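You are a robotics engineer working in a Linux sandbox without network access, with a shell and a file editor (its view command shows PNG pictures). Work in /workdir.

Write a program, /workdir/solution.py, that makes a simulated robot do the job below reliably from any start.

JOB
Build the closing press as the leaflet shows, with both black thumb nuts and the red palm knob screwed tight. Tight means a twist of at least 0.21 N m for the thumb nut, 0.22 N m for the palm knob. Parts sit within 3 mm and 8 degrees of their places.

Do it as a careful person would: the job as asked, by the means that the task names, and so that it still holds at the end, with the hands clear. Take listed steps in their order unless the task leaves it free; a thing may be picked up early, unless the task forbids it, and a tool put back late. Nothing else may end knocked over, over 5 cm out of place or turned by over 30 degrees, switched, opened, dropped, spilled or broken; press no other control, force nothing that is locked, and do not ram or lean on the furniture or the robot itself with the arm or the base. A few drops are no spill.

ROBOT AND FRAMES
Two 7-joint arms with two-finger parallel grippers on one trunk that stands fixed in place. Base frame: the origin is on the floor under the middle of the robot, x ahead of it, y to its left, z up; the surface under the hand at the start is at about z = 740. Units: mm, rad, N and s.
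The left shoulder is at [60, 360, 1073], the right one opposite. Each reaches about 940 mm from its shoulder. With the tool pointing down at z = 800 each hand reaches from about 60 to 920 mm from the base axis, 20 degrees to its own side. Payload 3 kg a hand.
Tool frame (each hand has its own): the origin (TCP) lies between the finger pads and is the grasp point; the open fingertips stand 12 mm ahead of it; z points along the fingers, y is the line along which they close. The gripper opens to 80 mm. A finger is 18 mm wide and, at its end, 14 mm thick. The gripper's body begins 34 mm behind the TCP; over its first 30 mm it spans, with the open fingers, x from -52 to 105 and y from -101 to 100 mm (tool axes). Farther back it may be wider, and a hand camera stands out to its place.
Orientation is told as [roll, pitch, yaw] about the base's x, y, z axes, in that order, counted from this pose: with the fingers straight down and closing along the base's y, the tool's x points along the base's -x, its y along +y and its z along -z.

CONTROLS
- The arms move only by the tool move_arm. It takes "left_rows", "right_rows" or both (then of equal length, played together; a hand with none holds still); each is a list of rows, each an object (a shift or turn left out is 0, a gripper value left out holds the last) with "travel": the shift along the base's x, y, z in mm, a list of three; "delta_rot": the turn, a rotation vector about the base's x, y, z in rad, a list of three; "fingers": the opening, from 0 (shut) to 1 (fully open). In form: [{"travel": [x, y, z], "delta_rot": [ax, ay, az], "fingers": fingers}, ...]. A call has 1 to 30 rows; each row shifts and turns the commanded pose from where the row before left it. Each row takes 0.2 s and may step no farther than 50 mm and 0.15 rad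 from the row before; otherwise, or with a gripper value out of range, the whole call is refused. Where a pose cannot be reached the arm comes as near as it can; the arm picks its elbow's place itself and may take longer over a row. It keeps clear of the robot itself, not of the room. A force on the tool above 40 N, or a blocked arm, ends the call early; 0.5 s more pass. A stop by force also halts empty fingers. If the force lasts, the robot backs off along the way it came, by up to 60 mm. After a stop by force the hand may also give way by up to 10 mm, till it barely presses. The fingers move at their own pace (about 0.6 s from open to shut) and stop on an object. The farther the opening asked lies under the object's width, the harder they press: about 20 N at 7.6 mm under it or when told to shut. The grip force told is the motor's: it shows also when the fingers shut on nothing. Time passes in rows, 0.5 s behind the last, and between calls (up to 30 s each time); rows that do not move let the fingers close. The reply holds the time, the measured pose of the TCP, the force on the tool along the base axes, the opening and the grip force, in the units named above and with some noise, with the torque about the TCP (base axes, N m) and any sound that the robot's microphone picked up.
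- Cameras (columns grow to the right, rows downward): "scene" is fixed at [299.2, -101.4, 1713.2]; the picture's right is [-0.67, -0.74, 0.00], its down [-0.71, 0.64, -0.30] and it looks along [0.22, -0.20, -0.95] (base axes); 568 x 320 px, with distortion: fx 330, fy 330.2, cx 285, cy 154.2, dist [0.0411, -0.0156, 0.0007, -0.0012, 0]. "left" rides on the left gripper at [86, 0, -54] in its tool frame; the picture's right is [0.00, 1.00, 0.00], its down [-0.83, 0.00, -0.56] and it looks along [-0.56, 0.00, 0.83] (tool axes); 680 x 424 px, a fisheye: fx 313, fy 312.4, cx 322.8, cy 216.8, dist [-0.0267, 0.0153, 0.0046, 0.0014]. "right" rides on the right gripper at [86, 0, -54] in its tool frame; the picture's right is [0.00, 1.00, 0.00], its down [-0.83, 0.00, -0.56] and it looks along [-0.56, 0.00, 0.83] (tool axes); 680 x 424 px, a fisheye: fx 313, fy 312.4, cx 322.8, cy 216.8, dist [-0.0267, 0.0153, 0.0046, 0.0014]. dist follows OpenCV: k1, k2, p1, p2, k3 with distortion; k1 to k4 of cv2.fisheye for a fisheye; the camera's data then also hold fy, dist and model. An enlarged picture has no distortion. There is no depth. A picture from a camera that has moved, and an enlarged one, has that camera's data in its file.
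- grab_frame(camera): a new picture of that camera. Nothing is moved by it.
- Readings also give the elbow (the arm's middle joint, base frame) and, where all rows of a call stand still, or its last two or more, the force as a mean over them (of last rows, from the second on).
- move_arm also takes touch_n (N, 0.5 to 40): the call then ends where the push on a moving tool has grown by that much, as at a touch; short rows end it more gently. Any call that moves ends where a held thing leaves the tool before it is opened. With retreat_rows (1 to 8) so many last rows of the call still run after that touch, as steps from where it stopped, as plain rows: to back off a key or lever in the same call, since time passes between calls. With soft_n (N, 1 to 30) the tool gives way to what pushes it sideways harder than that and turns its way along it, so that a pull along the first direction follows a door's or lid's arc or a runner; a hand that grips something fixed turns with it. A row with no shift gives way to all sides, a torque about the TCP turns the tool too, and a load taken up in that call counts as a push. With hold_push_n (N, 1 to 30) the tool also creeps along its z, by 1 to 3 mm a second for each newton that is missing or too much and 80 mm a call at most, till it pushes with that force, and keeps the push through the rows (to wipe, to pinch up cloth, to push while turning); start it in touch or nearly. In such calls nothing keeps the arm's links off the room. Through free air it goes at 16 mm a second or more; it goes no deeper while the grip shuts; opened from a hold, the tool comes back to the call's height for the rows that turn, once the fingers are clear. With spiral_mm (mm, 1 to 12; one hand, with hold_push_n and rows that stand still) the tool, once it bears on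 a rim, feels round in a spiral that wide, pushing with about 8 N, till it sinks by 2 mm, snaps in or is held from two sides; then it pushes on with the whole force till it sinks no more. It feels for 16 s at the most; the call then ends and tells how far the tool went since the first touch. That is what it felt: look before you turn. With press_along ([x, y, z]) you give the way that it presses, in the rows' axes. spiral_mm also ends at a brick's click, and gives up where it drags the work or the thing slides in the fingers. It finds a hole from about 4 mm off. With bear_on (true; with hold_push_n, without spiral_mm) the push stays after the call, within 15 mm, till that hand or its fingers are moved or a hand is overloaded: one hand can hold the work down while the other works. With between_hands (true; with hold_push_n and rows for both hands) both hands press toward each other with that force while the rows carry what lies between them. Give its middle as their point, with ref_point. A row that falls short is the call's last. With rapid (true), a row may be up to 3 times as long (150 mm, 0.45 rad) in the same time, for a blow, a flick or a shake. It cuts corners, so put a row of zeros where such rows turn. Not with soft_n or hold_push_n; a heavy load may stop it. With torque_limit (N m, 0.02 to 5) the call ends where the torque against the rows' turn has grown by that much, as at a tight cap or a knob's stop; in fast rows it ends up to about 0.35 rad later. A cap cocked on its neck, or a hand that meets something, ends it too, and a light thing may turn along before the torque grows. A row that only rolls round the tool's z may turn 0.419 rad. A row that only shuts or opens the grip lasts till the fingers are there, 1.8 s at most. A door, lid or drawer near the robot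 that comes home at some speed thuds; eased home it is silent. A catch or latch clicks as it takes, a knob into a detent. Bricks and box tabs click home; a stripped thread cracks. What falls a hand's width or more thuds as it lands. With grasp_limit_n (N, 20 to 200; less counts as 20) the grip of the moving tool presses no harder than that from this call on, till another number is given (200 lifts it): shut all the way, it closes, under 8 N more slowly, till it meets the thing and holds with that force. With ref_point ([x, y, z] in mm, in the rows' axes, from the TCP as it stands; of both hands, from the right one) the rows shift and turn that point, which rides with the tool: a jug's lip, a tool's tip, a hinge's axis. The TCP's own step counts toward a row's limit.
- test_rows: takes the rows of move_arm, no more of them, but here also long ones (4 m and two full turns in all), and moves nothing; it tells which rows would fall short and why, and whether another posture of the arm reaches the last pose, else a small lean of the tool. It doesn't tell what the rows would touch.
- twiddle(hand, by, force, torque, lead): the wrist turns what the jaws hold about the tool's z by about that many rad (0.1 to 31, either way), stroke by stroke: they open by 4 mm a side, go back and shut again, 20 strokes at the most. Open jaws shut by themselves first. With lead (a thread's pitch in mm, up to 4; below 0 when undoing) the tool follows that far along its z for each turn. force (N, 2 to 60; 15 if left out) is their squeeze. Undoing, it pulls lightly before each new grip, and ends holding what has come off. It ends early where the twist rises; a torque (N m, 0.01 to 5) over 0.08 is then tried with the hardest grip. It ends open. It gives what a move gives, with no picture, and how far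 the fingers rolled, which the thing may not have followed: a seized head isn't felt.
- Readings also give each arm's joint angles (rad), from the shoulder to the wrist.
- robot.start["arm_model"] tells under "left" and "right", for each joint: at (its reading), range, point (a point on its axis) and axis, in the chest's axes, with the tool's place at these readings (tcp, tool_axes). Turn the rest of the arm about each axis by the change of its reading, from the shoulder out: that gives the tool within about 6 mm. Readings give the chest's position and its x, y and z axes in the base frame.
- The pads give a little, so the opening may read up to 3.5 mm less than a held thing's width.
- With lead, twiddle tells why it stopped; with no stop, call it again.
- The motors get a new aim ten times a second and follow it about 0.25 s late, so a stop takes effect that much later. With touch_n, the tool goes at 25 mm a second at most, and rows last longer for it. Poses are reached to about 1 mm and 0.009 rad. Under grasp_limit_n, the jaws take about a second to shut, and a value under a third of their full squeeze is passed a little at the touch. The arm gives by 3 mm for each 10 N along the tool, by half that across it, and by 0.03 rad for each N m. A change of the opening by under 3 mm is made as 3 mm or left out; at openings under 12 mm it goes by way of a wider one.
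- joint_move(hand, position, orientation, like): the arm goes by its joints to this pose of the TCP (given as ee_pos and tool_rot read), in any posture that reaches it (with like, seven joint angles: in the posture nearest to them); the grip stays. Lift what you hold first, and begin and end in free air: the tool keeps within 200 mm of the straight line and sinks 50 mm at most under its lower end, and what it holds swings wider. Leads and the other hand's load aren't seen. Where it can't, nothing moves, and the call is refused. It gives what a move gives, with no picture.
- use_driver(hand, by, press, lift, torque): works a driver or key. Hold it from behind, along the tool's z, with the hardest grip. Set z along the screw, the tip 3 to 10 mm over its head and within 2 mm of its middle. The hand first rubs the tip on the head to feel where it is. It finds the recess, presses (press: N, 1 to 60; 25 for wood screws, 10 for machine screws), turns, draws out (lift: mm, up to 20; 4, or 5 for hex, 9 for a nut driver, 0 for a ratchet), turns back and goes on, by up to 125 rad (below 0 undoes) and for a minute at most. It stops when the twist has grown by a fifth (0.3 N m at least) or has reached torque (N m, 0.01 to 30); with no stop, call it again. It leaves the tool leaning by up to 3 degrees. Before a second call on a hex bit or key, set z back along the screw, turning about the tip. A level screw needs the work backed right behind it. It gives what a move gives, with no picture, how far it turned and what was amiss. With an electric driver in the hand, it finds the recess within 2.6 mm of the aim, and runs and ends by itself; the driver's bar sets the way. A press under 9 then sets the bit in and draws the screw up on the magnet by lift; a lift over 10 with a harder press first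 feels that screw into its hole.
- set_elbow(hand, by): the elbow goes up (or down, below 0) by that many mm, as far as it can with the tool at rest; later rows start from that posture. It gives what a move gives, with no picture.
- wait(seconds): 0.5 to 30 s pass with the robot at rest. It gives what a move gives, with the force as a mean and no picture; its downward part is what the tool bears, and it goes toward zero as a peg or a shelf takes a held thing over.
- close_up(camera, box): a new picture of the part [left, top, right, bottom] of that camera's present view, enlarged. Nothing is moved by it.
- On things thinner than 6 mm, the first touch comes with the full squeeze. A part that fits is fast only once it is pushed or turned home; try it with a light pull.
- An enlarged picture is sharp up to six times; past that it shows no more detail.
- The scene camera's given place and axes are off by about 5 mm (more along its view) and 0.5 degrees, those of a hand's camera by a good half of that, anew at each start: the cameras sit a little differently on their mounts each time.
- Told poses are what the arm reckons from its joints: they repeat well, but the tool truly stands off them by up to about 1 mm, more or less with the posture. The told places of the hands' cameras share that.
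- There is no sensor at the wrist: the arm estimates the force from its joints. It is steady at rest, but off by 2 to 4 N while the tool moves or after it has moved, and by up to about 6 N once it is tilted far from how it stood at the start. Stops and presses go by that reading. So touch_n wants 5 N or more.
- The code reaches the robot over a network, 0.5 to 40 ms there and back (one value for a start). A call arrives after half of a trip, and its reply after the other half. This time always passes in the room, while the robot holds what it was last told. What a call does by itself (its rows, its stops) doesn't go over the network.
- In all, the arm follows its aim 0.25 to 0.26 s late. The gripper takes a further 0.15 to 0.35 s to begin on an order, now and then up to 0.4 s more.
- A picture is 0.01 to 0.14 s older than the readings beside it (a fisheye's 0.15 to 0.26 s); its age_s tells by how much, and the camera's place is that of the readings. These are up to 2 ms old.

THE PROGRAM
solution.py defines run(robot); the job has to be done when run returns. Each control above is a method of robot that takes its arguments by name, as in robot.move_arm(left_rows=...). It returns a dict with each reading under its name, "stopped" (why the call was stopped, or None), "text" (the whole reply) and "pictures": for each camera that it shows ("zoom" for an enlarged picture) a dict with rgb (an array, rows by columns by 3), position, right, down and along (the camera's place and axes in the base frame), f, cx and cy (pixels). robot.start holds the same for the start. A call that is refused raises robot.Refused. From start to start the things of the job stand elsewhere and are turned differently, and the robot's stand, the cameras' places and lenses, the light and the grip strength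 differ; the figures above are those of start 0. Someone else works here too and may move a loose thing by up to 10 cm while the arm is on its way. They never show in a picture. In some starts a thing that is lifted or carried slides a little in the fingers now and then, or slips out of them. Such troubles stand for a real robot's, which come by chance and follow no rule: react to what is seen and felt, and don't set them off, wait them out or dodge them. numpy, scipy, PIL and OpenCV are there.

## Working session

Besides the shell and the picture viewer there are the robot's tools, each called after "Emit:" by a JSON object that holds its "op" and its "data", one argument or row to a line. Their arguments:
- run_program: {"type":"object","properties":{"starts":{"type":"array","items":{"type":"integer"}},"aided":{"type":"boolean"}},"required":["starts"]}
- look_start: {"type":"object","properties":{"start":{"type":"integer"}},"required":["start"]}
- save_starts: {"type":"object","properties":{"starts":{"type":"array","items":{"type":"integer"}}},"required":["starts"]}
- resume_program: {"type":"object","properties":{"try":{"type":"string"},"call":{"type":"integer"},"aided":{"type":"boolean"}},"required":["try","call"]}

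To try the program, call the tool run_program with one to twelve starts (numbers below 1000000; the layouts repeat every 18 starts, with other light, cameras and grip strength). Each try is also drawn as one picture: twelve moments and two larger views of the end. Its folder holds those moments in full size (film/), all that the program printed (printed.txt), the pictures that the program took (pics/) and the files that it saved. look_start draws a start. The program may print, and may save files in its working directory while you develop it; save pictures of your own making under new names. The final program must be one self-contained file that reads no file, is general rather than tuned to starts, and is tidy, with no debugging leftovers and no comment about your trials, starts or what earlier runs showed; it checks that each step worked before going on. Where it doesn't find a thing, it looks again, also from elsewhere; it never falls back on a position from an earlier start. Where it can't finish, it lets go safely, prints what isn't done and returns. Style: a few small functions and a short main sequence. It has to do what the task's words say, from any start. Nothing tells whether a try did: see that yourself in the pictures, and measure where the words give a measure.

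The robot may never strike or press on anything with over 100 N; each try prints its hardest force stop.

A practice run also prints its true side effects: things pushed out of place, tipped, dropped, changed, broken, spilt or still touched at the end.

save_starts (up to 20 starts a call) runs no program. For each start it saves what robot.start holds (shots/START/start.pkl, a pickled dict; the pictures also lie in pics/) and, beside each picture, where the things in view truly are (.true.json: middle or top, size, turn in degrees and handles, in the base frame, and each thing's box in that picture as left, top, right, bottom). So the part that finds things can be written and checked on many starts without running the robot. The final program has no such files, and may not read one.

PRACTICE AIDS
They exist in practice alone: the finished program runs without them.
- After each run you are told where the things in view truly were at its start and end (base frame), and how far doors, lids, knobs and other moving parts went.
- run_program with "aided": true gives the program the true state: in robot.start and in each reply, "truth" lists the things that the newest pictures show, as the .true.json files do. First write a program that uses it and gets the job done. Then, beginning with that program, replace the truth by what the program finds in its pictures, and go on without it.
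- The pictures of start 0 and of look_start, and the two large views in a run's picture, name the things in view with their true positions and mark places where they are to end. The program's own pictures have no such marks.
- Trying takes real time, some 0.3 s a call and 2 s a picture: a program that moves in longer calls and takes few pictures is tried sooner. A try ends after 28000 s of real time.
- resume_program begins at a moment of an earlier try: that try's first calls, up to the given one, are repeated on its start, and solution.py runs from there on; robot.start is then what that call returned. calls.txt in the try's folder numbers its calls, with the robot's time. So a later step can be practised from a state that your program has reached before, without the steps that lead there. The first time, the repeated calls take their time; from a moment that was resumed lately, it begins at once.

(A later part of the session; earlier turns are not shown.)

View /workdir/pics/leaf_row0.png

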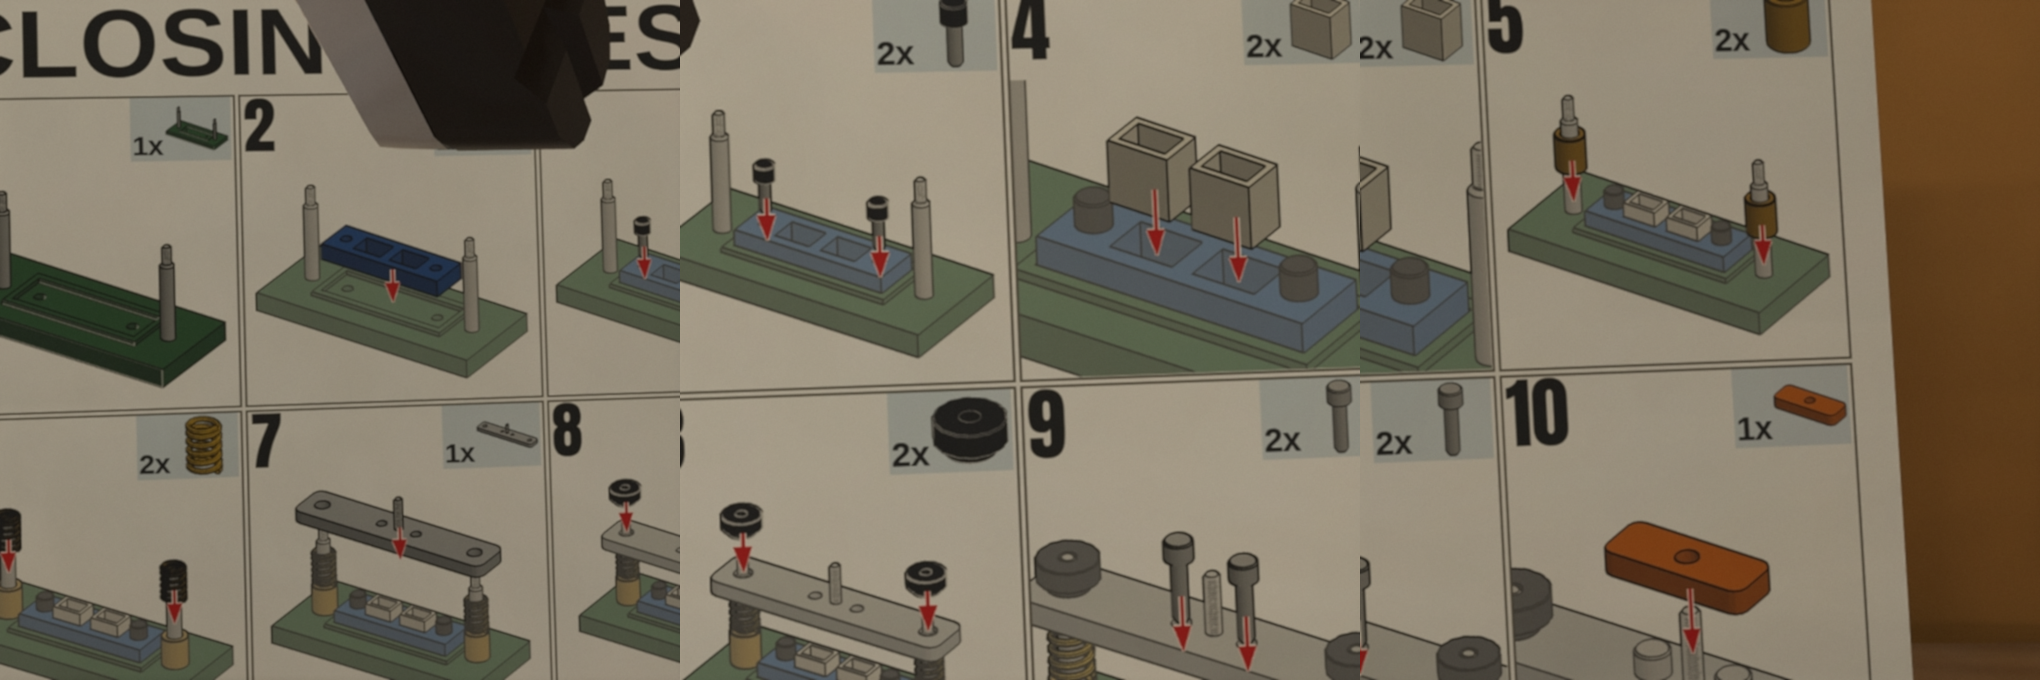

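View /workdir/pics/leaf_row1.png

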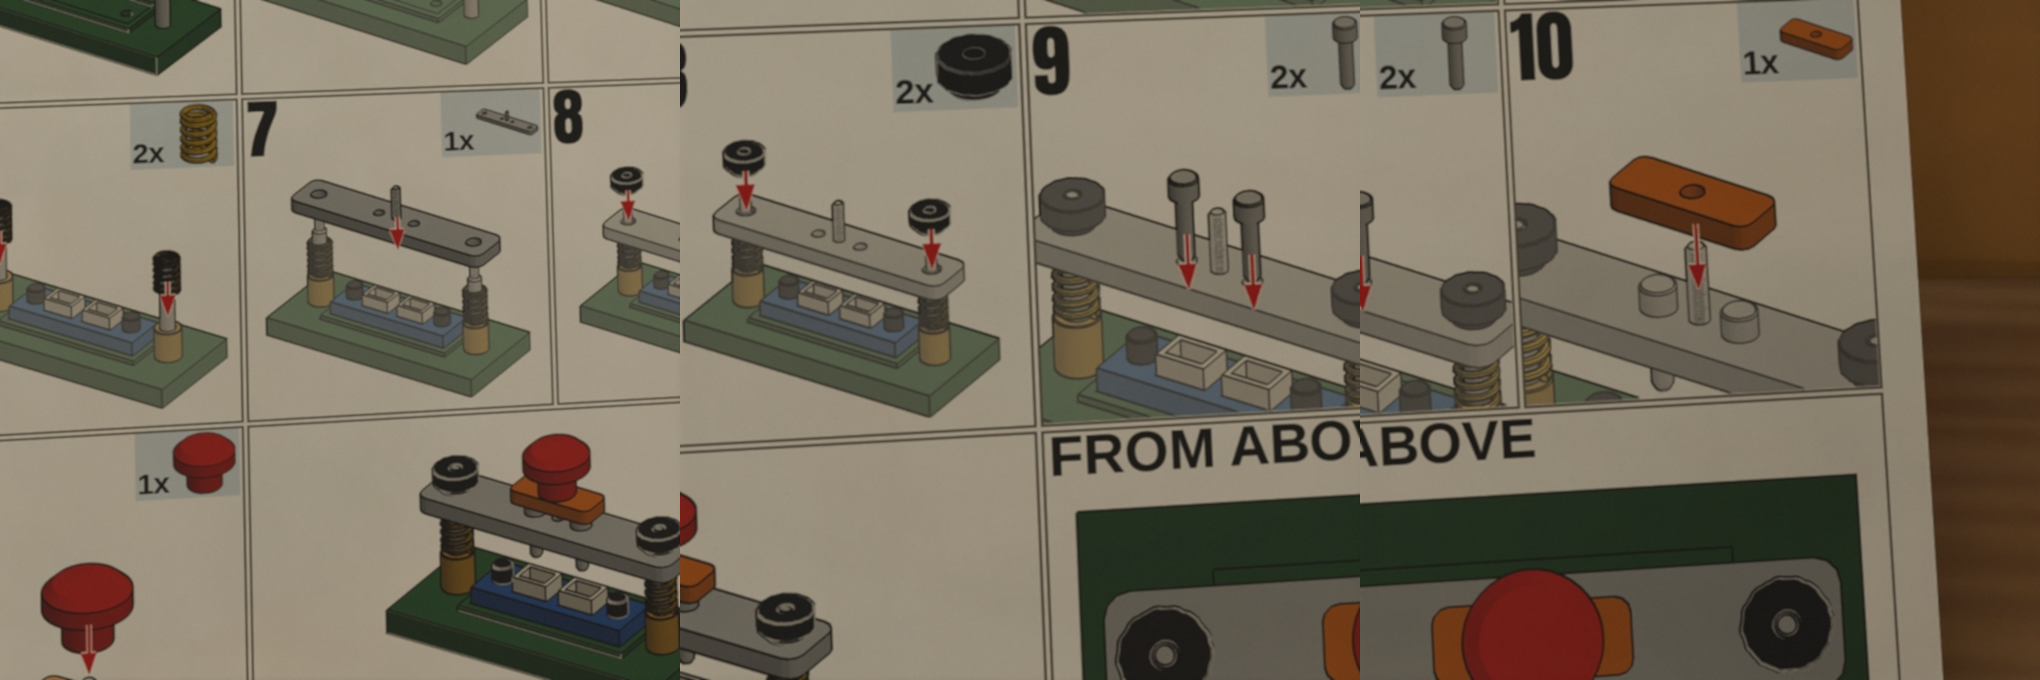

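View /workdir/pics/leaf_row2.png

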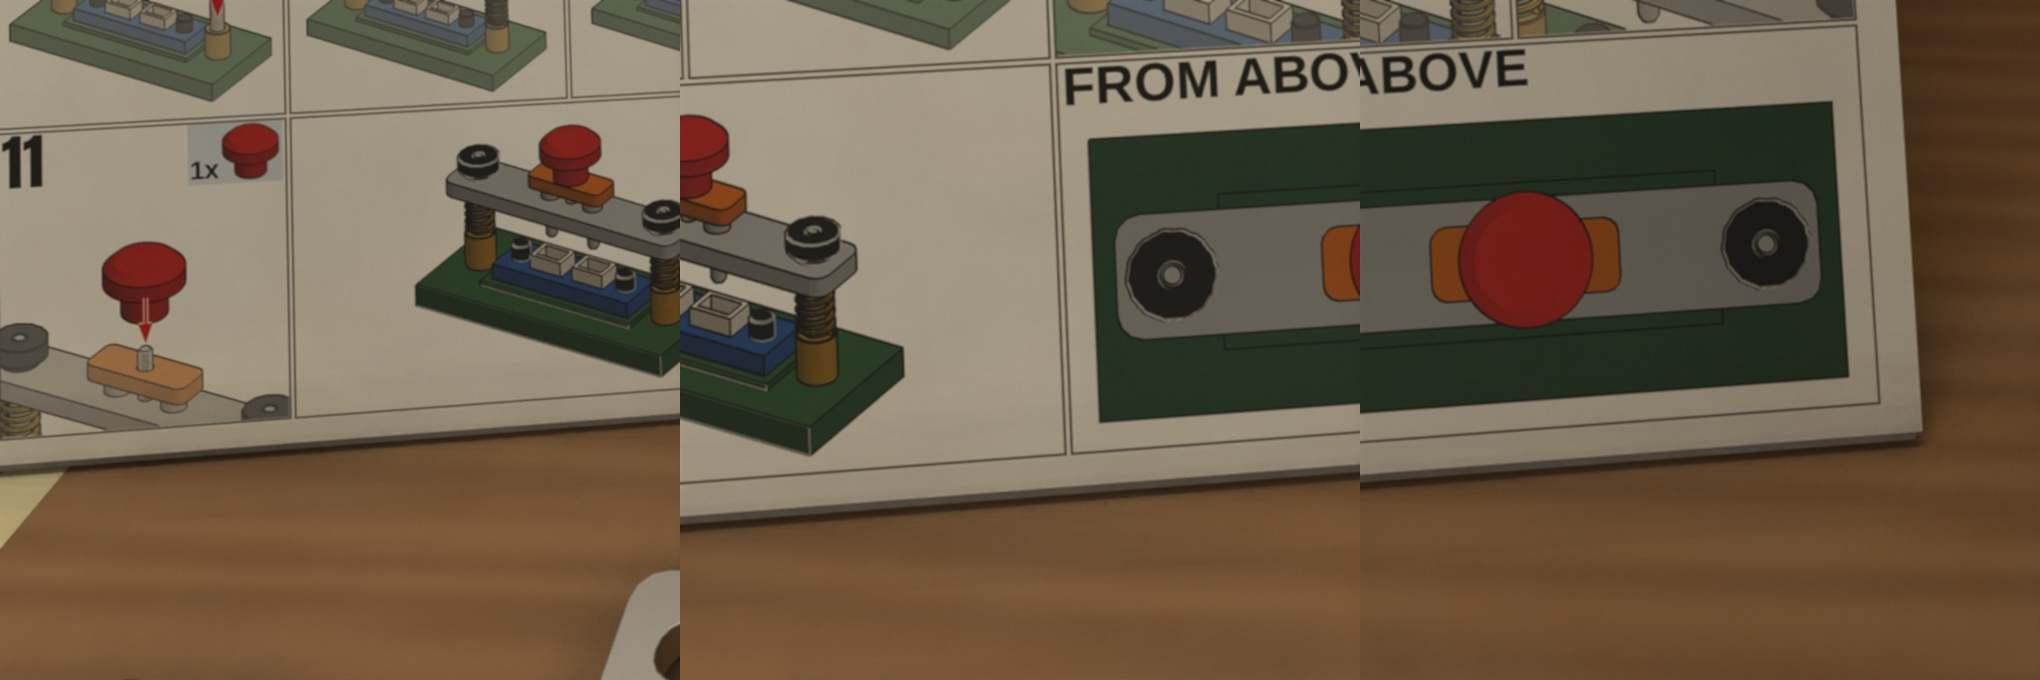

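```bash
cd /workdir; cat > lay.py <<'EOF'
import json,pickle,cv2,numpy as np
ims=[];sc=[]
for s in range(18):
    T={}
    for c in ('scene','left','right'):
        for t in json.load(open(f'shots/{s}/pics/000_{c}.true.json'))['things']:
            T[(t['name'],tuple(t['centre']))]=t
    d=pickle.load(open(f'shots/{s}/start.pkl','rb'))
    print(s,'L',d['left_ee_pos'],'R',d['right_ee_pos'],d['right_tool_rot'],d['chest position'], 'cam',d['pictures']['scene']['position'],d['pictures']['scene']['f'],d['pictures']['right']['f'])
    print('   ','; '.join(f"{k[0].split()[-1]} {int(k[1][0])},{int(k[1][1])},{int(t['foot_top_z'][0])}"+(f" y{int(t['yaw'])}" if k[0] in('press base','die block','ram plate') else '')+(f" tilt{t['tilt']}" if t['tilt'] else '') for k,t in sorted(T.items())))
    ims.append(d['pictures']['right']['rgb'][:,:,::-1]); sc.append(d['pictures']['scene']['rgb'][:,:,::-1])
cv2.imwrite('pics/all_right_a.png',np.vstack([np.hstack(ims[3*i:3*i+3]) for i in range(3)]))
cv2.imwrite('pics/all_right_b.png',np.vstack([np.hstack(ims[9+3*i:9+3*i+3]) for i in range(3)]))
cv2.imwrite('pics/all_scene.png',np.vstack([np.hstack(sc[3*i:3*i+3]) for i in range(6)]))
EOF
python3 lay.py
```

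```text
0 L [596.3, -11.4, 1044.9] R [384.2, -505.0, 1049.1] [0.0, 0.0, 0.0] [-0.1, 0.1, 1073.2] cam [ 299.2 -101.4 1713.2] 330.0 313.0
    block 428,-335,740 y-89; bar 453,-503,740; pin 363,-259,740; pin 377,-468,740; nest 376,-212,740; nest 607,-119,740; base 545,-340,740 y-90; punch 432,-240,740; punch 644,-128,740; plate 675,-393,740 y68; spring 368,-535,740; spring 673,-556,740; collar 448,-55,740; collar 703,-220,740; nut 552,-491,740; nut 592,-573,740
1 L [516.5, -29.9, 1019.2] R [397.1, -417.1, 1009.8] [0.0, 0.0, 0.0] [-0.1, -0.3, 1073.0] cam [  23.6 -432.9 2036.7] 439.3 313.0
    block 375,-435,740 y4; bar 408,-575,740; pin 400,-326,740; pin 413,-106,740; nest 358,-342,740; nest 479,-168,740; base 495,-390,740 y-90; punch 331,-101,740; punch 396,-290,740; plate 639,-410,740 y-92; spring 507,-641,740; spring 724,-578,740; collar 504,-556,740; collar 616,-214,740; nut 328,-295,740; nut 576,-543,740
2 L [409.6, -32.9, 1066.2] R [423.8, -521.2, 996.6] [0.0, 0.0, 0.0] [-0.0, 0.1, 1072.9] cam [ 161.4 -203.7 1762.4] 305.3 313.0
    block 264,-266,740 y-93; bar 351,-547,740; pin 277,-168,740; pin 403,-83,740; nest 252,-21,740; nest 390,-153,740; base 418,-299,740 y-100; punch 389,-24,740; punch 512,-51,740; plate 547,-278,740 y-88; spring 248,-393,740; spring 298,-393,740; collar 448,-104,740; collar 512,-133,740; nut 502,-480,740; nut 544,-413,740
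3 L [408.5, -35.5, 1083.3] R [402.5, -417.4, 1014.7] [0.0, 0.002, 0.002] [-0.1, 0.0, 1073.0] cam [ -69.4  227.6 1332.7] 406.5 313.0
    block 358,-242,740 y-92; bar 419,-517,740; pin 468,-116,740; pin 535,-3,740; nest 315,-60,740; nest 604,-95,740; base 526,-303,740 y-93; punch 408,-228,740; punch 413,-311,740; plate 642,-337,740 y-93; spring 299,-313,740; spring 481,-471,740; collar 534,-129,740; collar 636,-202,740; nut 345,-470,740; nut 387,-382,740
4 L [641.9, -33.9, 984.2] R [376.6, -556.8, 1032.4] [0.0, -0.002, -0.002] [0.1, 0.0, 1072.9] cam [ 283.6 -132.1 1689.8] 335.8 313.0
    block 353,-302,740 y-92; bar 480,-452,740; pin 328,-134,740; pin 538,-136,740; nest 302,-53,740; nest 665,-295,740; base 495,-290,740 y-90; punch 370,-178,740; punch 394,-397,740; plate 621,-296,740 y-89; spring 418,-522,740; spring 490,-529,740; collar 571,-285,740; collar 618,-126,740; nut 384,-462,740; nut 631,-539,740
5 L [409.4, -31.1, 1091.6] R [424.8, -452.4, 994.6] [0.0, 0.0, 0.0] [-0.1, 0.1, 1072.9] cam [ 419.6  343.5 1505.2] 416.5 313.0
    block 414,-108,740 y-91; bar 499,-266,740; pin 512,-323,740; pin 710,-174,740; nest 589,-128,740; nest 729,-129,740; base 604,-320,740 y-98; punch 424,-212,740; punch 465,-330,740; plate 724,-340,740 y-103; spring 472,-510,740; spring 745,-506,740; collar 487,-414,740; collar 676,-132,740; nut 561,-514,740; nut 811,-566,740
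6 L [538.5, 3.3, 1044.6] R [377.3, -424.5, 1065.5] [0.0, 0.0, 0.0] [-0.0, -0.0, 1073.0] cam [ 259.6  -22.3 1707.6] 439.3 313.0
    block 367,-232,740 y40; bar 360,-383,740; pin 486,-154,740; pin 546,-42,740; nest 500,-66,740; nest 558,-106,740; base 495,-290,740 y-90; punch 325,-151,740; punch 574,-163,740; plate 620,-344,740 y-86; spring 471,-530,740; spring 517,-549,740; collar 641,-152,740; collar 670,-54,740; nut 515,-434,740; nut 528,-497,740
7 L [589.8, -29.1, 984.6] R [486.7, -449.4, 1059.3] [0.0, 0.0, 0.0] [-0.2, 0.0, 1072.9] cam [ 545.1  -37.9 1662.7] 381.6 313.0
    block 547,-249,740 y146; bar 731,-514,740; pin 535,-458,740; pin 710,-121,740; nest 788,-166,740; nest 839,-184,740; base 695,-332,740 y-90; punch 595,-458,740; punch 704,-152,740; plate 811,-368,740 y105; spring 605,-323,740; spring 627,-600,740; collar 506,-116,740; collar 745,-60,740; nut 591,-533,740; nut 778,-227,740
8 L [617.6, -35.1, 1063.6] R [362.6, -410.9, 1025.1] [-0.002, 0.002, 0.001] [-0.0, -0.2, 1073.1] cam [ 211.  -435.5 2058.9] 439.3 313.0
    block 506,-274,740 y-113; bar 544,-497,740; pin 516,-53,740; pin 733,-58,740; nest 680,-205,740; nest 705,-153,740; base 643,-343,740 y-83; punch 470,-94,740; punch 629,-93,740; plate 744,-361,740 y-92; spring 746,-612,740; spring 799,-566,740; collar 465,-179,740; collar 780,-213,740; nut 498,-582,740; nut 750,-509,740
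9 L [406.3, -60.4, 1079.6] R [367.3, -534.8, 1019.0] [0.0, 0.0, 0.0] [0.1, 0.0, 1072.8] cam [ 322.4 -378.2 1774.8] 406.4 313.0
    block 421,-412,740 y106; bar 487,-611,740; pin 532,-275,740; pin 533,-184,740; nest 494,-682,740; nest 709,-247,740; base 539,-426,740 y-94; punch 404,-313,740; punch 598,-603,740; plate 680,-506,740 y-85; spring 366,-627,740; spring 507,-749,740; collar 597,-271,740; collar 614,-168,740; nut 403,-695,740; nut 601,-694,740
10 L [481.1, -59.4, 1039.4] R [381.1, -539.6, 1001.3] [0.0, 0.0, 0.0] [0.1, -0.1, 1073.1] cam [  68.8 -150.8 1717.9] 439.3 313.0
    block 315,-284,740 y30; bar 347,-621,740; pin 337,-381,740; pin 600,-226,740; nest 265,-192,740; nest 296,-494,740; base 471,-328,740 y-87; punch 285,-455,740; punch 428,-128,740; plate 570,-390,740 y-87; spring 382,-402,740; spring 483,-159,740; collar 537,-117,740; collar 587,-61,740; nut 441,-488,740; nut 522,-613,740
11 L [485.6, -20.7, 1086.7] R [410.6, -510.4, 1074.8] [0.0, 0.0, 0.002] [-0.0, -0.0, 1072.8] cam [ 178.9 -151.3 1702.6] 430.3 313.0
    block 402,-283,740 y83; bar 427,-484,740; pin 346,-441,740; pin 651,-77,740; nest 461,-66,740; nest 593,-171,740; base 524,-319,740 y82; punch 367,-197,740; punch 610,-249,740; plate 686,-310,740 y-99; spring 415,-610,740; spring 646,-536,740; collar 550,-496,740; collar 666,-154,740; nut 668,-600,740; nut 691,-447,740
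12 L [560.8, -104.0, 1034.8] R [422.8, -428.2, 1014.4] [-0.002, 0.0, 0.002] [0.1, 0.0, 1073.0] cam [ 397.7 -679.  1756.3] 392.2 313.0
    block 406,-185,740 y87; bar 484,-500,740; pin 658,-218,740; pin 716,-165,740; nest 674,-170,740; nest 774,-190,740; base 595,-390,740 y-90; punch 505,-380,740; punch 592,-241,740; plate 723,-516,740 y-120; spring 614,-586,740; spring 833,-665,740; collar 657,-109,740; collar 739,-281,740; nut 673,-348,740; nut 750,-366,740
13 L [520.2, -75.1, 995.0] R [347.0, -445.9, 1049.6] [0.0, -0.002, 0.0] [-0.1, -0.2, 1073.1] cam [ 361.8 -558.2 1741.5] 413.9 313.0
    block 547,-346,740 y-111; bar 561,-505,740; pin 557,-433,740; pin 659,-276,740; nest 672,-199,740; nest 723,-244,740; base 683,-418,740 y-90; punch 460,-296,740; punch 683,-242,740; plate 780,-372,740 y-90; spring 433,-490,740; spring 733,-634,740; collar 468,-239,740; collar 571,-104,740; nut 491,-584,740; nut 817,-631,740
14 L [482.1, -52.2, 1005.3] R [350.4, -423.0, 1093.7] [0.002, 0.0, -0.002] [-0.1, -0.0, 1073.1] cam [ 306.3 -270.2 1830.7] 289.1 313.0
    block 381,-369,740 y-89; bar 496,-554,740; pin 521,-490,740; pin 536,-140,740; nest 388,-267,740; nest 430,-416,740; base 544,-341,740 y-88; punch 430,-233,740; punch 594,-127,740; plate 656,-208,740 y-81; spring 425,-532,740; spring 702,-446,740; collar 369,-23,740; collar 582,-514,740; nut 654,-357,740; nut 751,-602,740
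15 L [405.0, -61.4, 1077.7] R [366.2, -565.5, 1087.2] [0.0, 0.0, 0.0] [-0.1, 0.1, 1073.0] cam [ 428.5 -659.9 1675.1] 355.0 313.0
    block 463,-338,740 y-3; bar 514,-494,740; pin 578,-196,740; pin 646,-167,740; nest 461,-227,740; nest 548,-73,740; base 595,-340,740 y-90; punch 417,-236,740; punch 511,-279,740; plate 696,-371,740 y-78; spring 503,-618,740; spring 796,-342,740; collar 636,-127,740; collar 691,-108,740; nut 586,-511,740; nut 731,-563,740
16 L [482.0, -54.4, 1041.9] R [366.5, -563.1, 1033.5] [0.0, 0.0, 0.0] [-0.1, 0.0, 1073.1] cam [  89.8 -226.6 1721.1] 379.9 313.0
    block 347,-256,740 y-73; bar 411,-381,740; pin 589,-133,740; pin 636,-33,740; nest 319,-106,740; nest 523,-154,740; base 515,-310,740 y-92; punch 432,-173,740; punch 579,-94,740; plate 615,-291,740 y-88; spring 415,-275,740; spring 433,-453,740; collar 364,-2,740; collar 421,-230,740; nut 428,-558,740; nut 609,-472,740
17 L [615.8, -34.5, 1036.6] R [415.6, -554.2, 1084.2] [0.0, 0.0, -0.002] [-0.2, -0.2, 1073.1] cam [ 184.  -238.9 1677.4] 395.3 313.0
    block 375,-360,740 y81; bar 649,-433,740; pin 316,-178,740; pin 518,-64,740; nest 319,-112,740; nest 641,-78,740; base 496,-312,740 y-88; punch 313,-24,740; punch 543,-125,740; plate 623,-287,740 y-90; spring 333,-520,740; spring 430,-456,740; collar 470,-165,740; collar 668,-131,740; nut 507,-558,740; nut 556,-478,740
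```

View /workdir/pics/all_right_a.png

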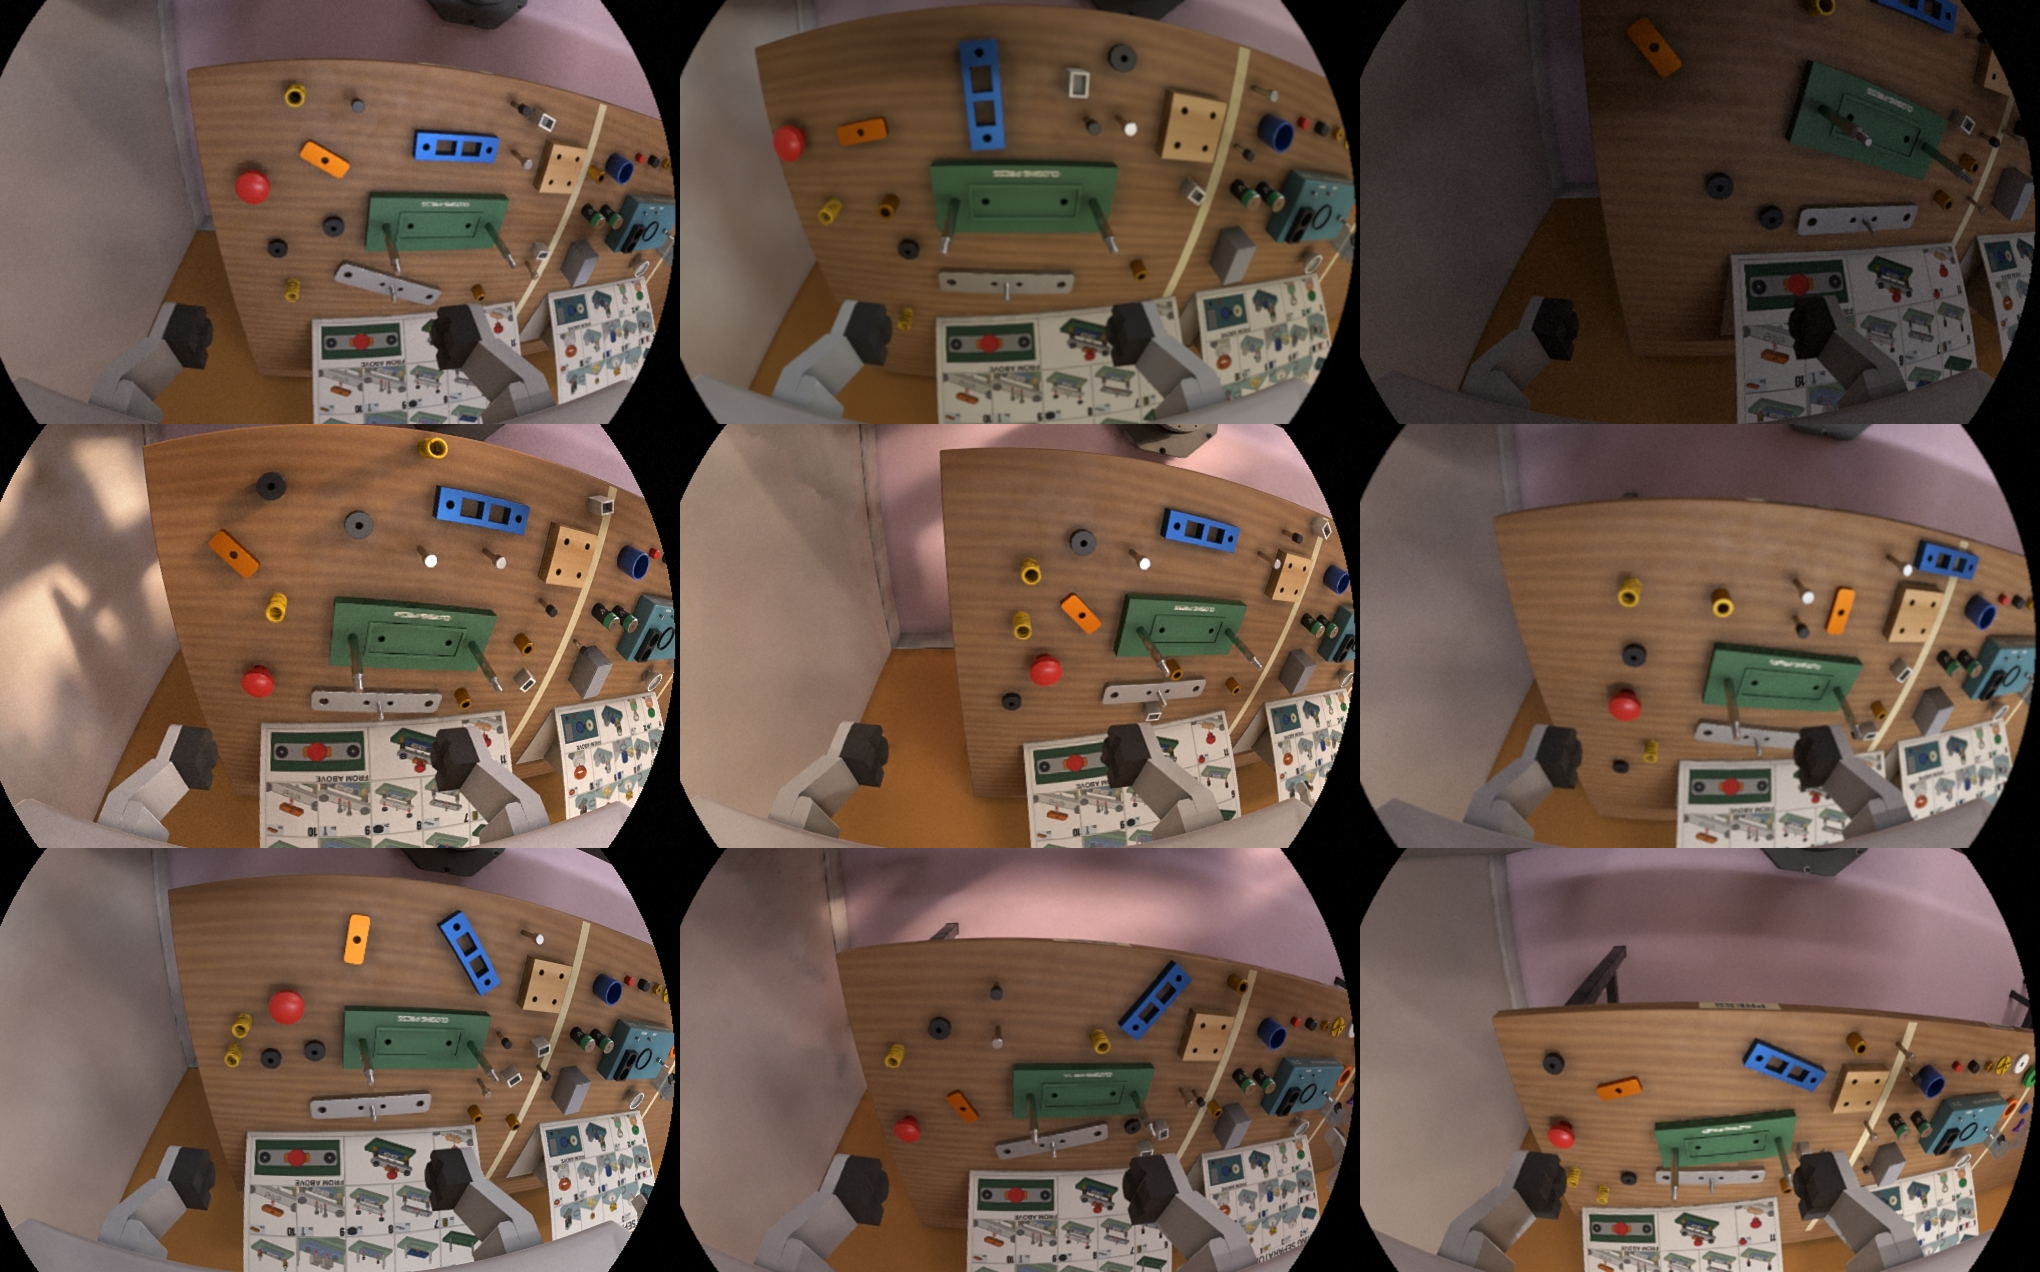

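View /workdir/pics/all_right_b.png

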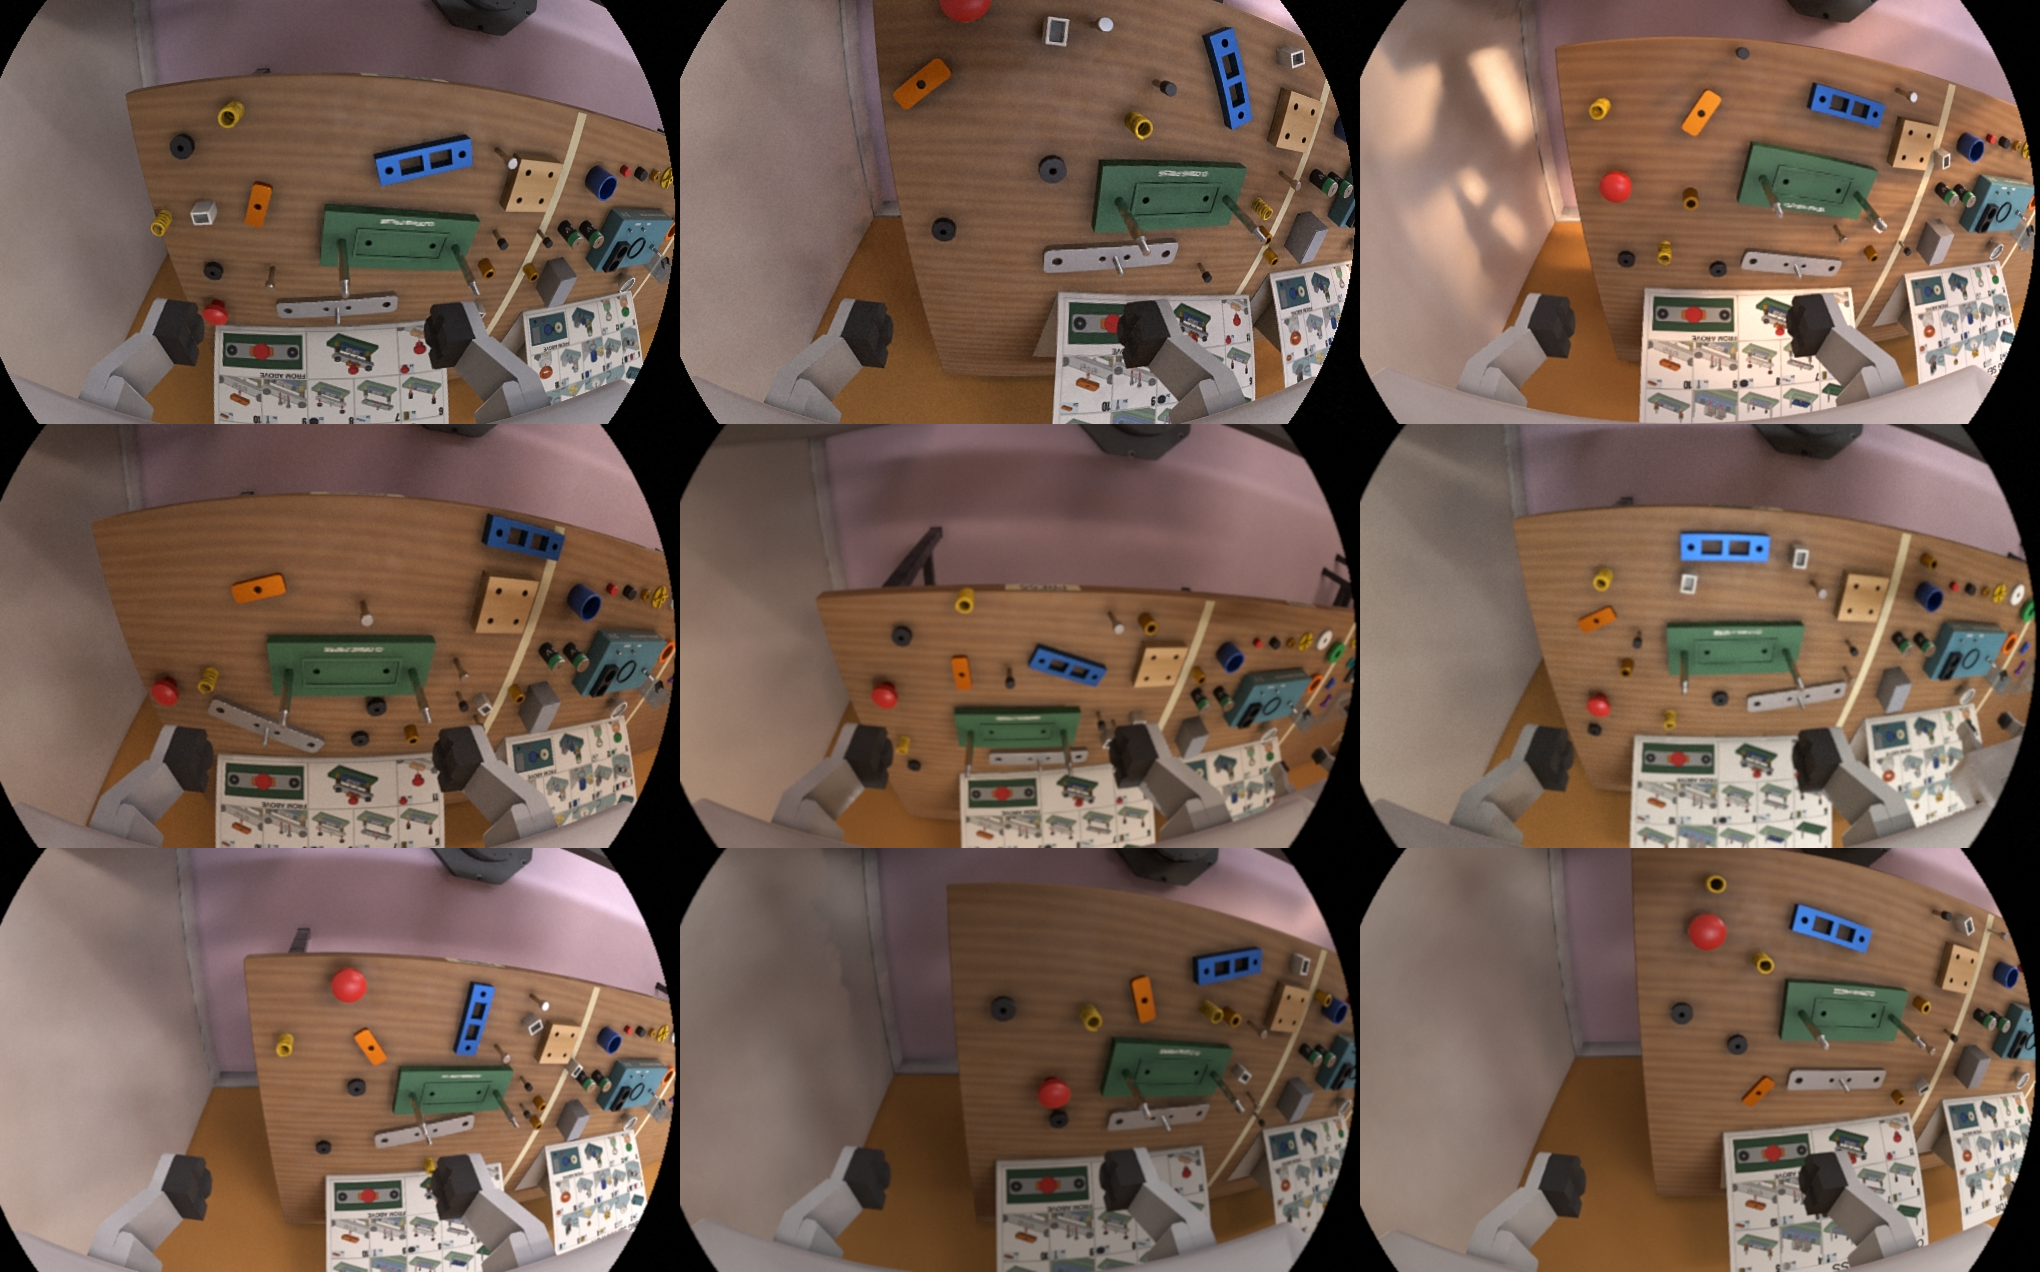

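```bash
cd /workdir
cat > dev.py <<'EOF'
import numpy as np, cv2, pickle
from scipy.spatial.transform import Rotation as Rot
R0=np.diag([-1.,1,-1])
CAM_P=np.array([86.,0,-54]); CAM_R=np.array([[0,1,0],[-0.827,0,-0.562],[-0.562,0,0.827]]).T
def rotz(a): return Rot.from_rotvec([0,0,a]).as_matrix()
def roty(a): return Rot.from_rotvec([0,a,0]).as_matrix()
def ori(yaw,tilt=0): return rotz(yaw)@roty(tilt)@R0
class H:
    def __init__(s,robot,side):
        s.r=robot; s.side=side; s.take(robot.start); s.pics=[]
    def take(s,d):
        s.d=d; s.p=np.array(d[s.side+'_ee_pos']); s.R=Rot.from_euler('xyz',d[s.side+'_tool_rot']).as_matrix()@R0
        s.F=np.array(d[s.side+'_ft_force']); s.T=np.array(d[s.side+'_torque']); s.open=d[s.side+'_opening']; s.grip=d[s.side+'_grip_force']; s.q=d[s.side+'_joint angles']
        return d
    def rows(s,rows,**k): return s.take(s.r.move_arm(**{s.side+'_rows':rows},**k))
    def go(s,p=None,R=None,step=40,astep=0.14,fingers=None,**k):
        p=s.p if p is None else np.array(p,float); R=s.R if R is None else R
        dp=p-s.p; dr=Rot.from_matrix(R@s.R.T).as_rotvec()
        n=int(max(1,np.ceil(np.linalg.norm(dp)/step),np.ceil(np.linalg.norm(dr)/astep)))
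        row={'travel':(dp/n).tolist(),'delta_rot':(dr/n).tolist()}
        if fingers is not None: row['fingers']=fingers/80
        while n>0:
            d=s.rows([row]*min(n,30),**k); n-=30
            if d['stopped']: break
        return d
    def fing(s,mm,**k): return s.rows([{'fingers':mm/80}],**k)
    def st(s,tag=''):
        print(tag,s.side,'t',s.d['time_s'],'p',s.p,'rpy',s.d[s.side+'_tool_rot'],'F',s.F,'T',s.T,'open',s.open,'grip',s.grip,'stop',s.d['stopped'])
    def frame(s,name):
        p=s.r.grab_frame(camera=s.side)['pictures'][s.side]; return s.keep(name,p)
    def keep(s,name,p,**extra):
        p=dict(p); p.update(tcp=s.p.copy(),R=s.R.copy(),name=name,**extra); pickle.dump(p,open(name+'.pkl','wb')); return p
    def zoom(s,name,P,half,**extra):
        c=s.p+s.R@CAM_P; v=(s.R@CAM_R).T@(np.array(P)-c); th=np.arctan2(np.hypot(v[0],v[1]),v[2]); 
        td=th*(1-0.0267*th**2+0.0153*th**4); u=np.array([322.8,216.8])+313*td*v[:2]/max(np.hypot(v[0],v[1]),1e-9)
        h=313*half/np.linalg.norm(v)
        r=s.r.close_up(camera=s.side,box=[float(u[0]-h),float(u[1]-h),float(u[0]+h),float(u[1]+h)])
        return s.keep(name,r['pictures']['zoom'],**extra)
    def aim(s,P,dist,R,**k):
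        s.go(np.array(P)-dist*(R@CAM_R[:,2])-R@CAM_P,R,**k)
EOF
cat > solution.py <<'EOF'
import sys,os; sys.path.insert(0,'/workdir'); sys.dont_write_bytecode=True
from dev import *
def run(robot):
    print(os.getcwd())
    L=H(robot,'left'); Rr=H(robot,'right')
    Rr.go([450,-330,1000],ori(0)); Rr.st()
    L.take(Rr.d)
    # left camera looks along -y, nearly level
    RL=ori(-np.pi/2,-0.9)
    L.go([450,60,1060]); L.aim([450,-330,1050],330,RL); L.st()
    for i,y in enumerate([0,0.785,1.571,2.356,-0.785,-1.571]):
        if i==4: Rr.go(R=ori(0.5))
        Rr.go([450,-330,1000],ori(y)); Rr.st(); print(Rr.q)
        L.zoom('g%d'%i,[450,-330,1070],135,otcp=Rr.p,oR=Rr.R)
    Rr.go([450,-330,1000],ori(-1.571),fingers=14); Rr.fing(14)
    L.zoom('g6',[450,-330,1040],70,otcp=Rr.p,oR=Rr.R)
    Rr.go([450,-330,1000],ori(0))
    L.zoom('g7',[450,-330,1040],70,otcp=Rr.p,oR=Rr.R)
    Rr.frame('self14')
EOF
```

```text
(no output)
```

Emit:
{"op": "run_program", "data": {
  "starts": [6]
}}

```text
start 6: the program ran to its end; ended at 26 s after 22 calls; force stops 0; side effects: none; picture: runs/005_start6/film.png
truly, at the start (base frame, mm): press base middle [495.0, -290.0, 796.0], turned -90.0 degrees; die block middle [367.0, -232.0, 748.0], turned 40.0 degrees; ram plate middle [620.0, -344.0, 762.0], turned -86.0 degrees; keeper bar middle [360.0, -383.0, 745.0], turned -7.0 degrees; lock nest middle [500.0, -66.0, 753.0], turned 111.0 degrees; locating pin middle [546.0, -42.0, 759.0], turned 155.0 degrees; punch middle [574.0, -163.0, 762.0], turned -138.0 degrees; stop collar middle [670.0, -54.0, 754.0], turned -33.0 degrees; return spring middle [471.0, -530.0, 758.0], turned 69.0 degrees; lock nest middle [558.0, -106.0, 753.0], turned 131.0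 degrees; locating pin middle [486.0, -154.0, 759.0], turned 48.0 degrees; punch middle [325.0, -151.0, 762.0], turned -85.0 degrees; stop collar middle [641.0, -152.0, 754.0], turned 169.0 degrees; return spring middle [517.0, -549.0, 758.0], turned 163.0 degrees; thumb nut middle [515.0, -434.0, 748.0], turned 120.0 degrees; thumb nut middle [528.0, -497.0, 748.0], turned 136.0 degrees
truly, at the end (base frame, mm): press base middle [495.0, -290.0, 796.0], turned -90.0 degrees; die block middle [367.0, -232.0, 748.0], turned 40.0 degrees; ram plate middle [620.0, -344.0, 762.0], turned -86.0 degrees; keeper bar middle [360.0, -383.0, 745.0], turned -7.0 degrees; lock nest middle [500.0, -66.0, 753.0], turned 111.0 degrees; locating pin middle [546.0, -42.0, 759.0], turned 155.0 degrees; punch middle [574.0, -163.0, 762.0], turned -138.0 degrees; stop collar middle [670.0, -54.0, 754.0], turned -33.0 degrees; return spring middle [471.0, -530.0, 758.0], turned 69.0 degrees; lock nest middle [558.0, -106.0, 753.0], turned 131.0 degrees; locating pin middle [486.0, -154.0, 759.0], turned 48.0 degrees; punch middle [325.0, -151.0, 762.0], turned -85.0 degrees; stop collar middle [641.0, -152.0, 754.0], turned 169.0 degrees; return spring middle [517.0, -549.0, 758.0], turned 163.0 degrees; thumb nut middle [515.0, -434.0, 748.0], turned 120.0 degrees; thumb nut middle [528.0, -497.0, 748.0], turned 136.0 degrees
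/workdir/runs/005_start6
 right t 1.4 p [ 449.6 -329.7  999.7] rpy [-0.002, 0.004, -0.002] F [-2.  -0.8  0.3] T [-0.18 -0.49 -0.29] open 80.0 grip 0.0 stop None
 left t 7.1 p [ 449.   -96.4 1108.8] rpy [0.004, -0.9, -1.572] F [-1.5  0.1 -0.6] T [-0.24  0.01  0.18] open 80.0 grip 0.0 stop None
 right t 7.8 p [ 450.4 -330.7  999.6] rpy [0.0, 0.0, -0.002] F [-0.1  0.9  0. ] T [-0.23 -0.02 -0.33] open 80.0 grip 0.1 stop None
[-0.087, -0.382, 0.164, 2.667, 0.082, 0.855, 0.012]
 right t 9.6 p [ 450.1 -330.  1000.4] rpy [0.004, -0.003, 0.79] F [-0.3  0.7  0.2] T [-0.16 -0.19 -0.32] open 80.0 grip 0.0 stop None
[0.045, -0.38, 0.03, 2.667, 0.019, 0.855, -0.73]
 right t 11.4 p [ 449.9 -329.8 1000.3] rpy [0.002, -0.002, 1.572] F [-0.1  0.8  0.8] T [-0.18 -0.11 -0.17] open 80.0 grip 0.0 stop None
[0.173, -0.382, -0.098, 2.665, -0.047, 0.859, -1.459]
 right t 13.3 p [ 449.8 -330.   999.8] rpy [-0.005, -0.002, 2.353] F [-0.9  0.2  0.4] T [-0.08 -0.05 -0.27] open 80.0 grip 0.1 stop None
[0.304, -0.391, -0.232, 2.669, -0.108, 0.855, -2.192]
 right t 19.2 p [ 449.6 -330.4  999.9] rpy [0.002, 0.0, -0.784] F [-0.7  0.6  1. ] T [-0.05 -0.1  -0.29] open 80.0 grip 0.0 stop None
[-0.185, -0.394, 0.265, 2.669, 0.134, 0.859, 0.757]
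 right t 20.9 p [ 450.  -329.3  999.6] rpy [-0.002, 0.0, -1.571] F [0.  0.8 1.1] T [-0.23 -0.11 -0.16] open 80.0 grip 0.1 stop None
[-0.342, -0.414, 0.428, 2.662, 0.218, 0.871, 1.482]
```

```bash
cd /workdir; cat > gv.py <<'EOF'
import pickle,cv2,numpy as np,sys
def proj(p,P):
    v=(np.atleast_2d(P)-p['position'])@np.array([p['right'],p['down'],p['along']]).T
    return np.array([p['cx'],p['cy']])+p['f']*v[:,:2]/v[:,2:]
def grid(fn,ax,rng,zr,step=20):
    p=pickle.load(open(fn,'rb')); im=np.ascontiguousarray(p['rgb'][:,:,::-1]); o=im.copy()
    def W(a,z):
        t=np.zeros(3); t[ax]=a; t[2]=z; return p['otcp']+p['oR']@t
    for a in range(-rng,rng+1,step):
        u=proj(p,[W(a,zr[0]),W(a,zr[1])]).astype(int); cv2.line(im,tuple(u[0]),tuple(u[1]),(0,255,0),1)
    for z in range(zr[0],zr[1]+1,step):
        u=proj(p,[W(-rng,z),W(rng,z)]).astype(int); cv2.line(im,tuple(u[0]),tuple(u[1]),(0,255,0) if z else (0,0,255),1)
    im=cv2.addWeighted(im,.3,o,.7,0)
    im=np.ascontiguousarray(im[::-1,::-1]); h,w=im.shape[:2]
    for a in range(-rng,rng+1,step):
        u=proj(p,[W(a,zr[1])])[0]; cv2.putText(im,str(a),(int(w-u[0])-10,int(h-u[1])+12),0,0.4,(0,255,255),1)
    for z in range(zr[0],zr[1]+1,step):
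        u=proj(p,[W(0,z)])[0]; cv2.putText(im,str(z),(2,int(h-u[1])),0,0.4,(0,255,255),1)
    return im
d='runs/005_start6/'
cv2.imwrite('pics/grip.png',np.vstack([np.hstack([grid(d+'g0.pkl',0,120,(-200,20)),grid(d+'g2.pkl',1,120,(-200,20))]),np.hstack([grid(d+'g6.pkl',1,60,(-80,20),10),grid(d+'g7.pkl',0,60,(-80,20),10)])]))
EOF
python3 gv.py
```

```text
(no output)
```

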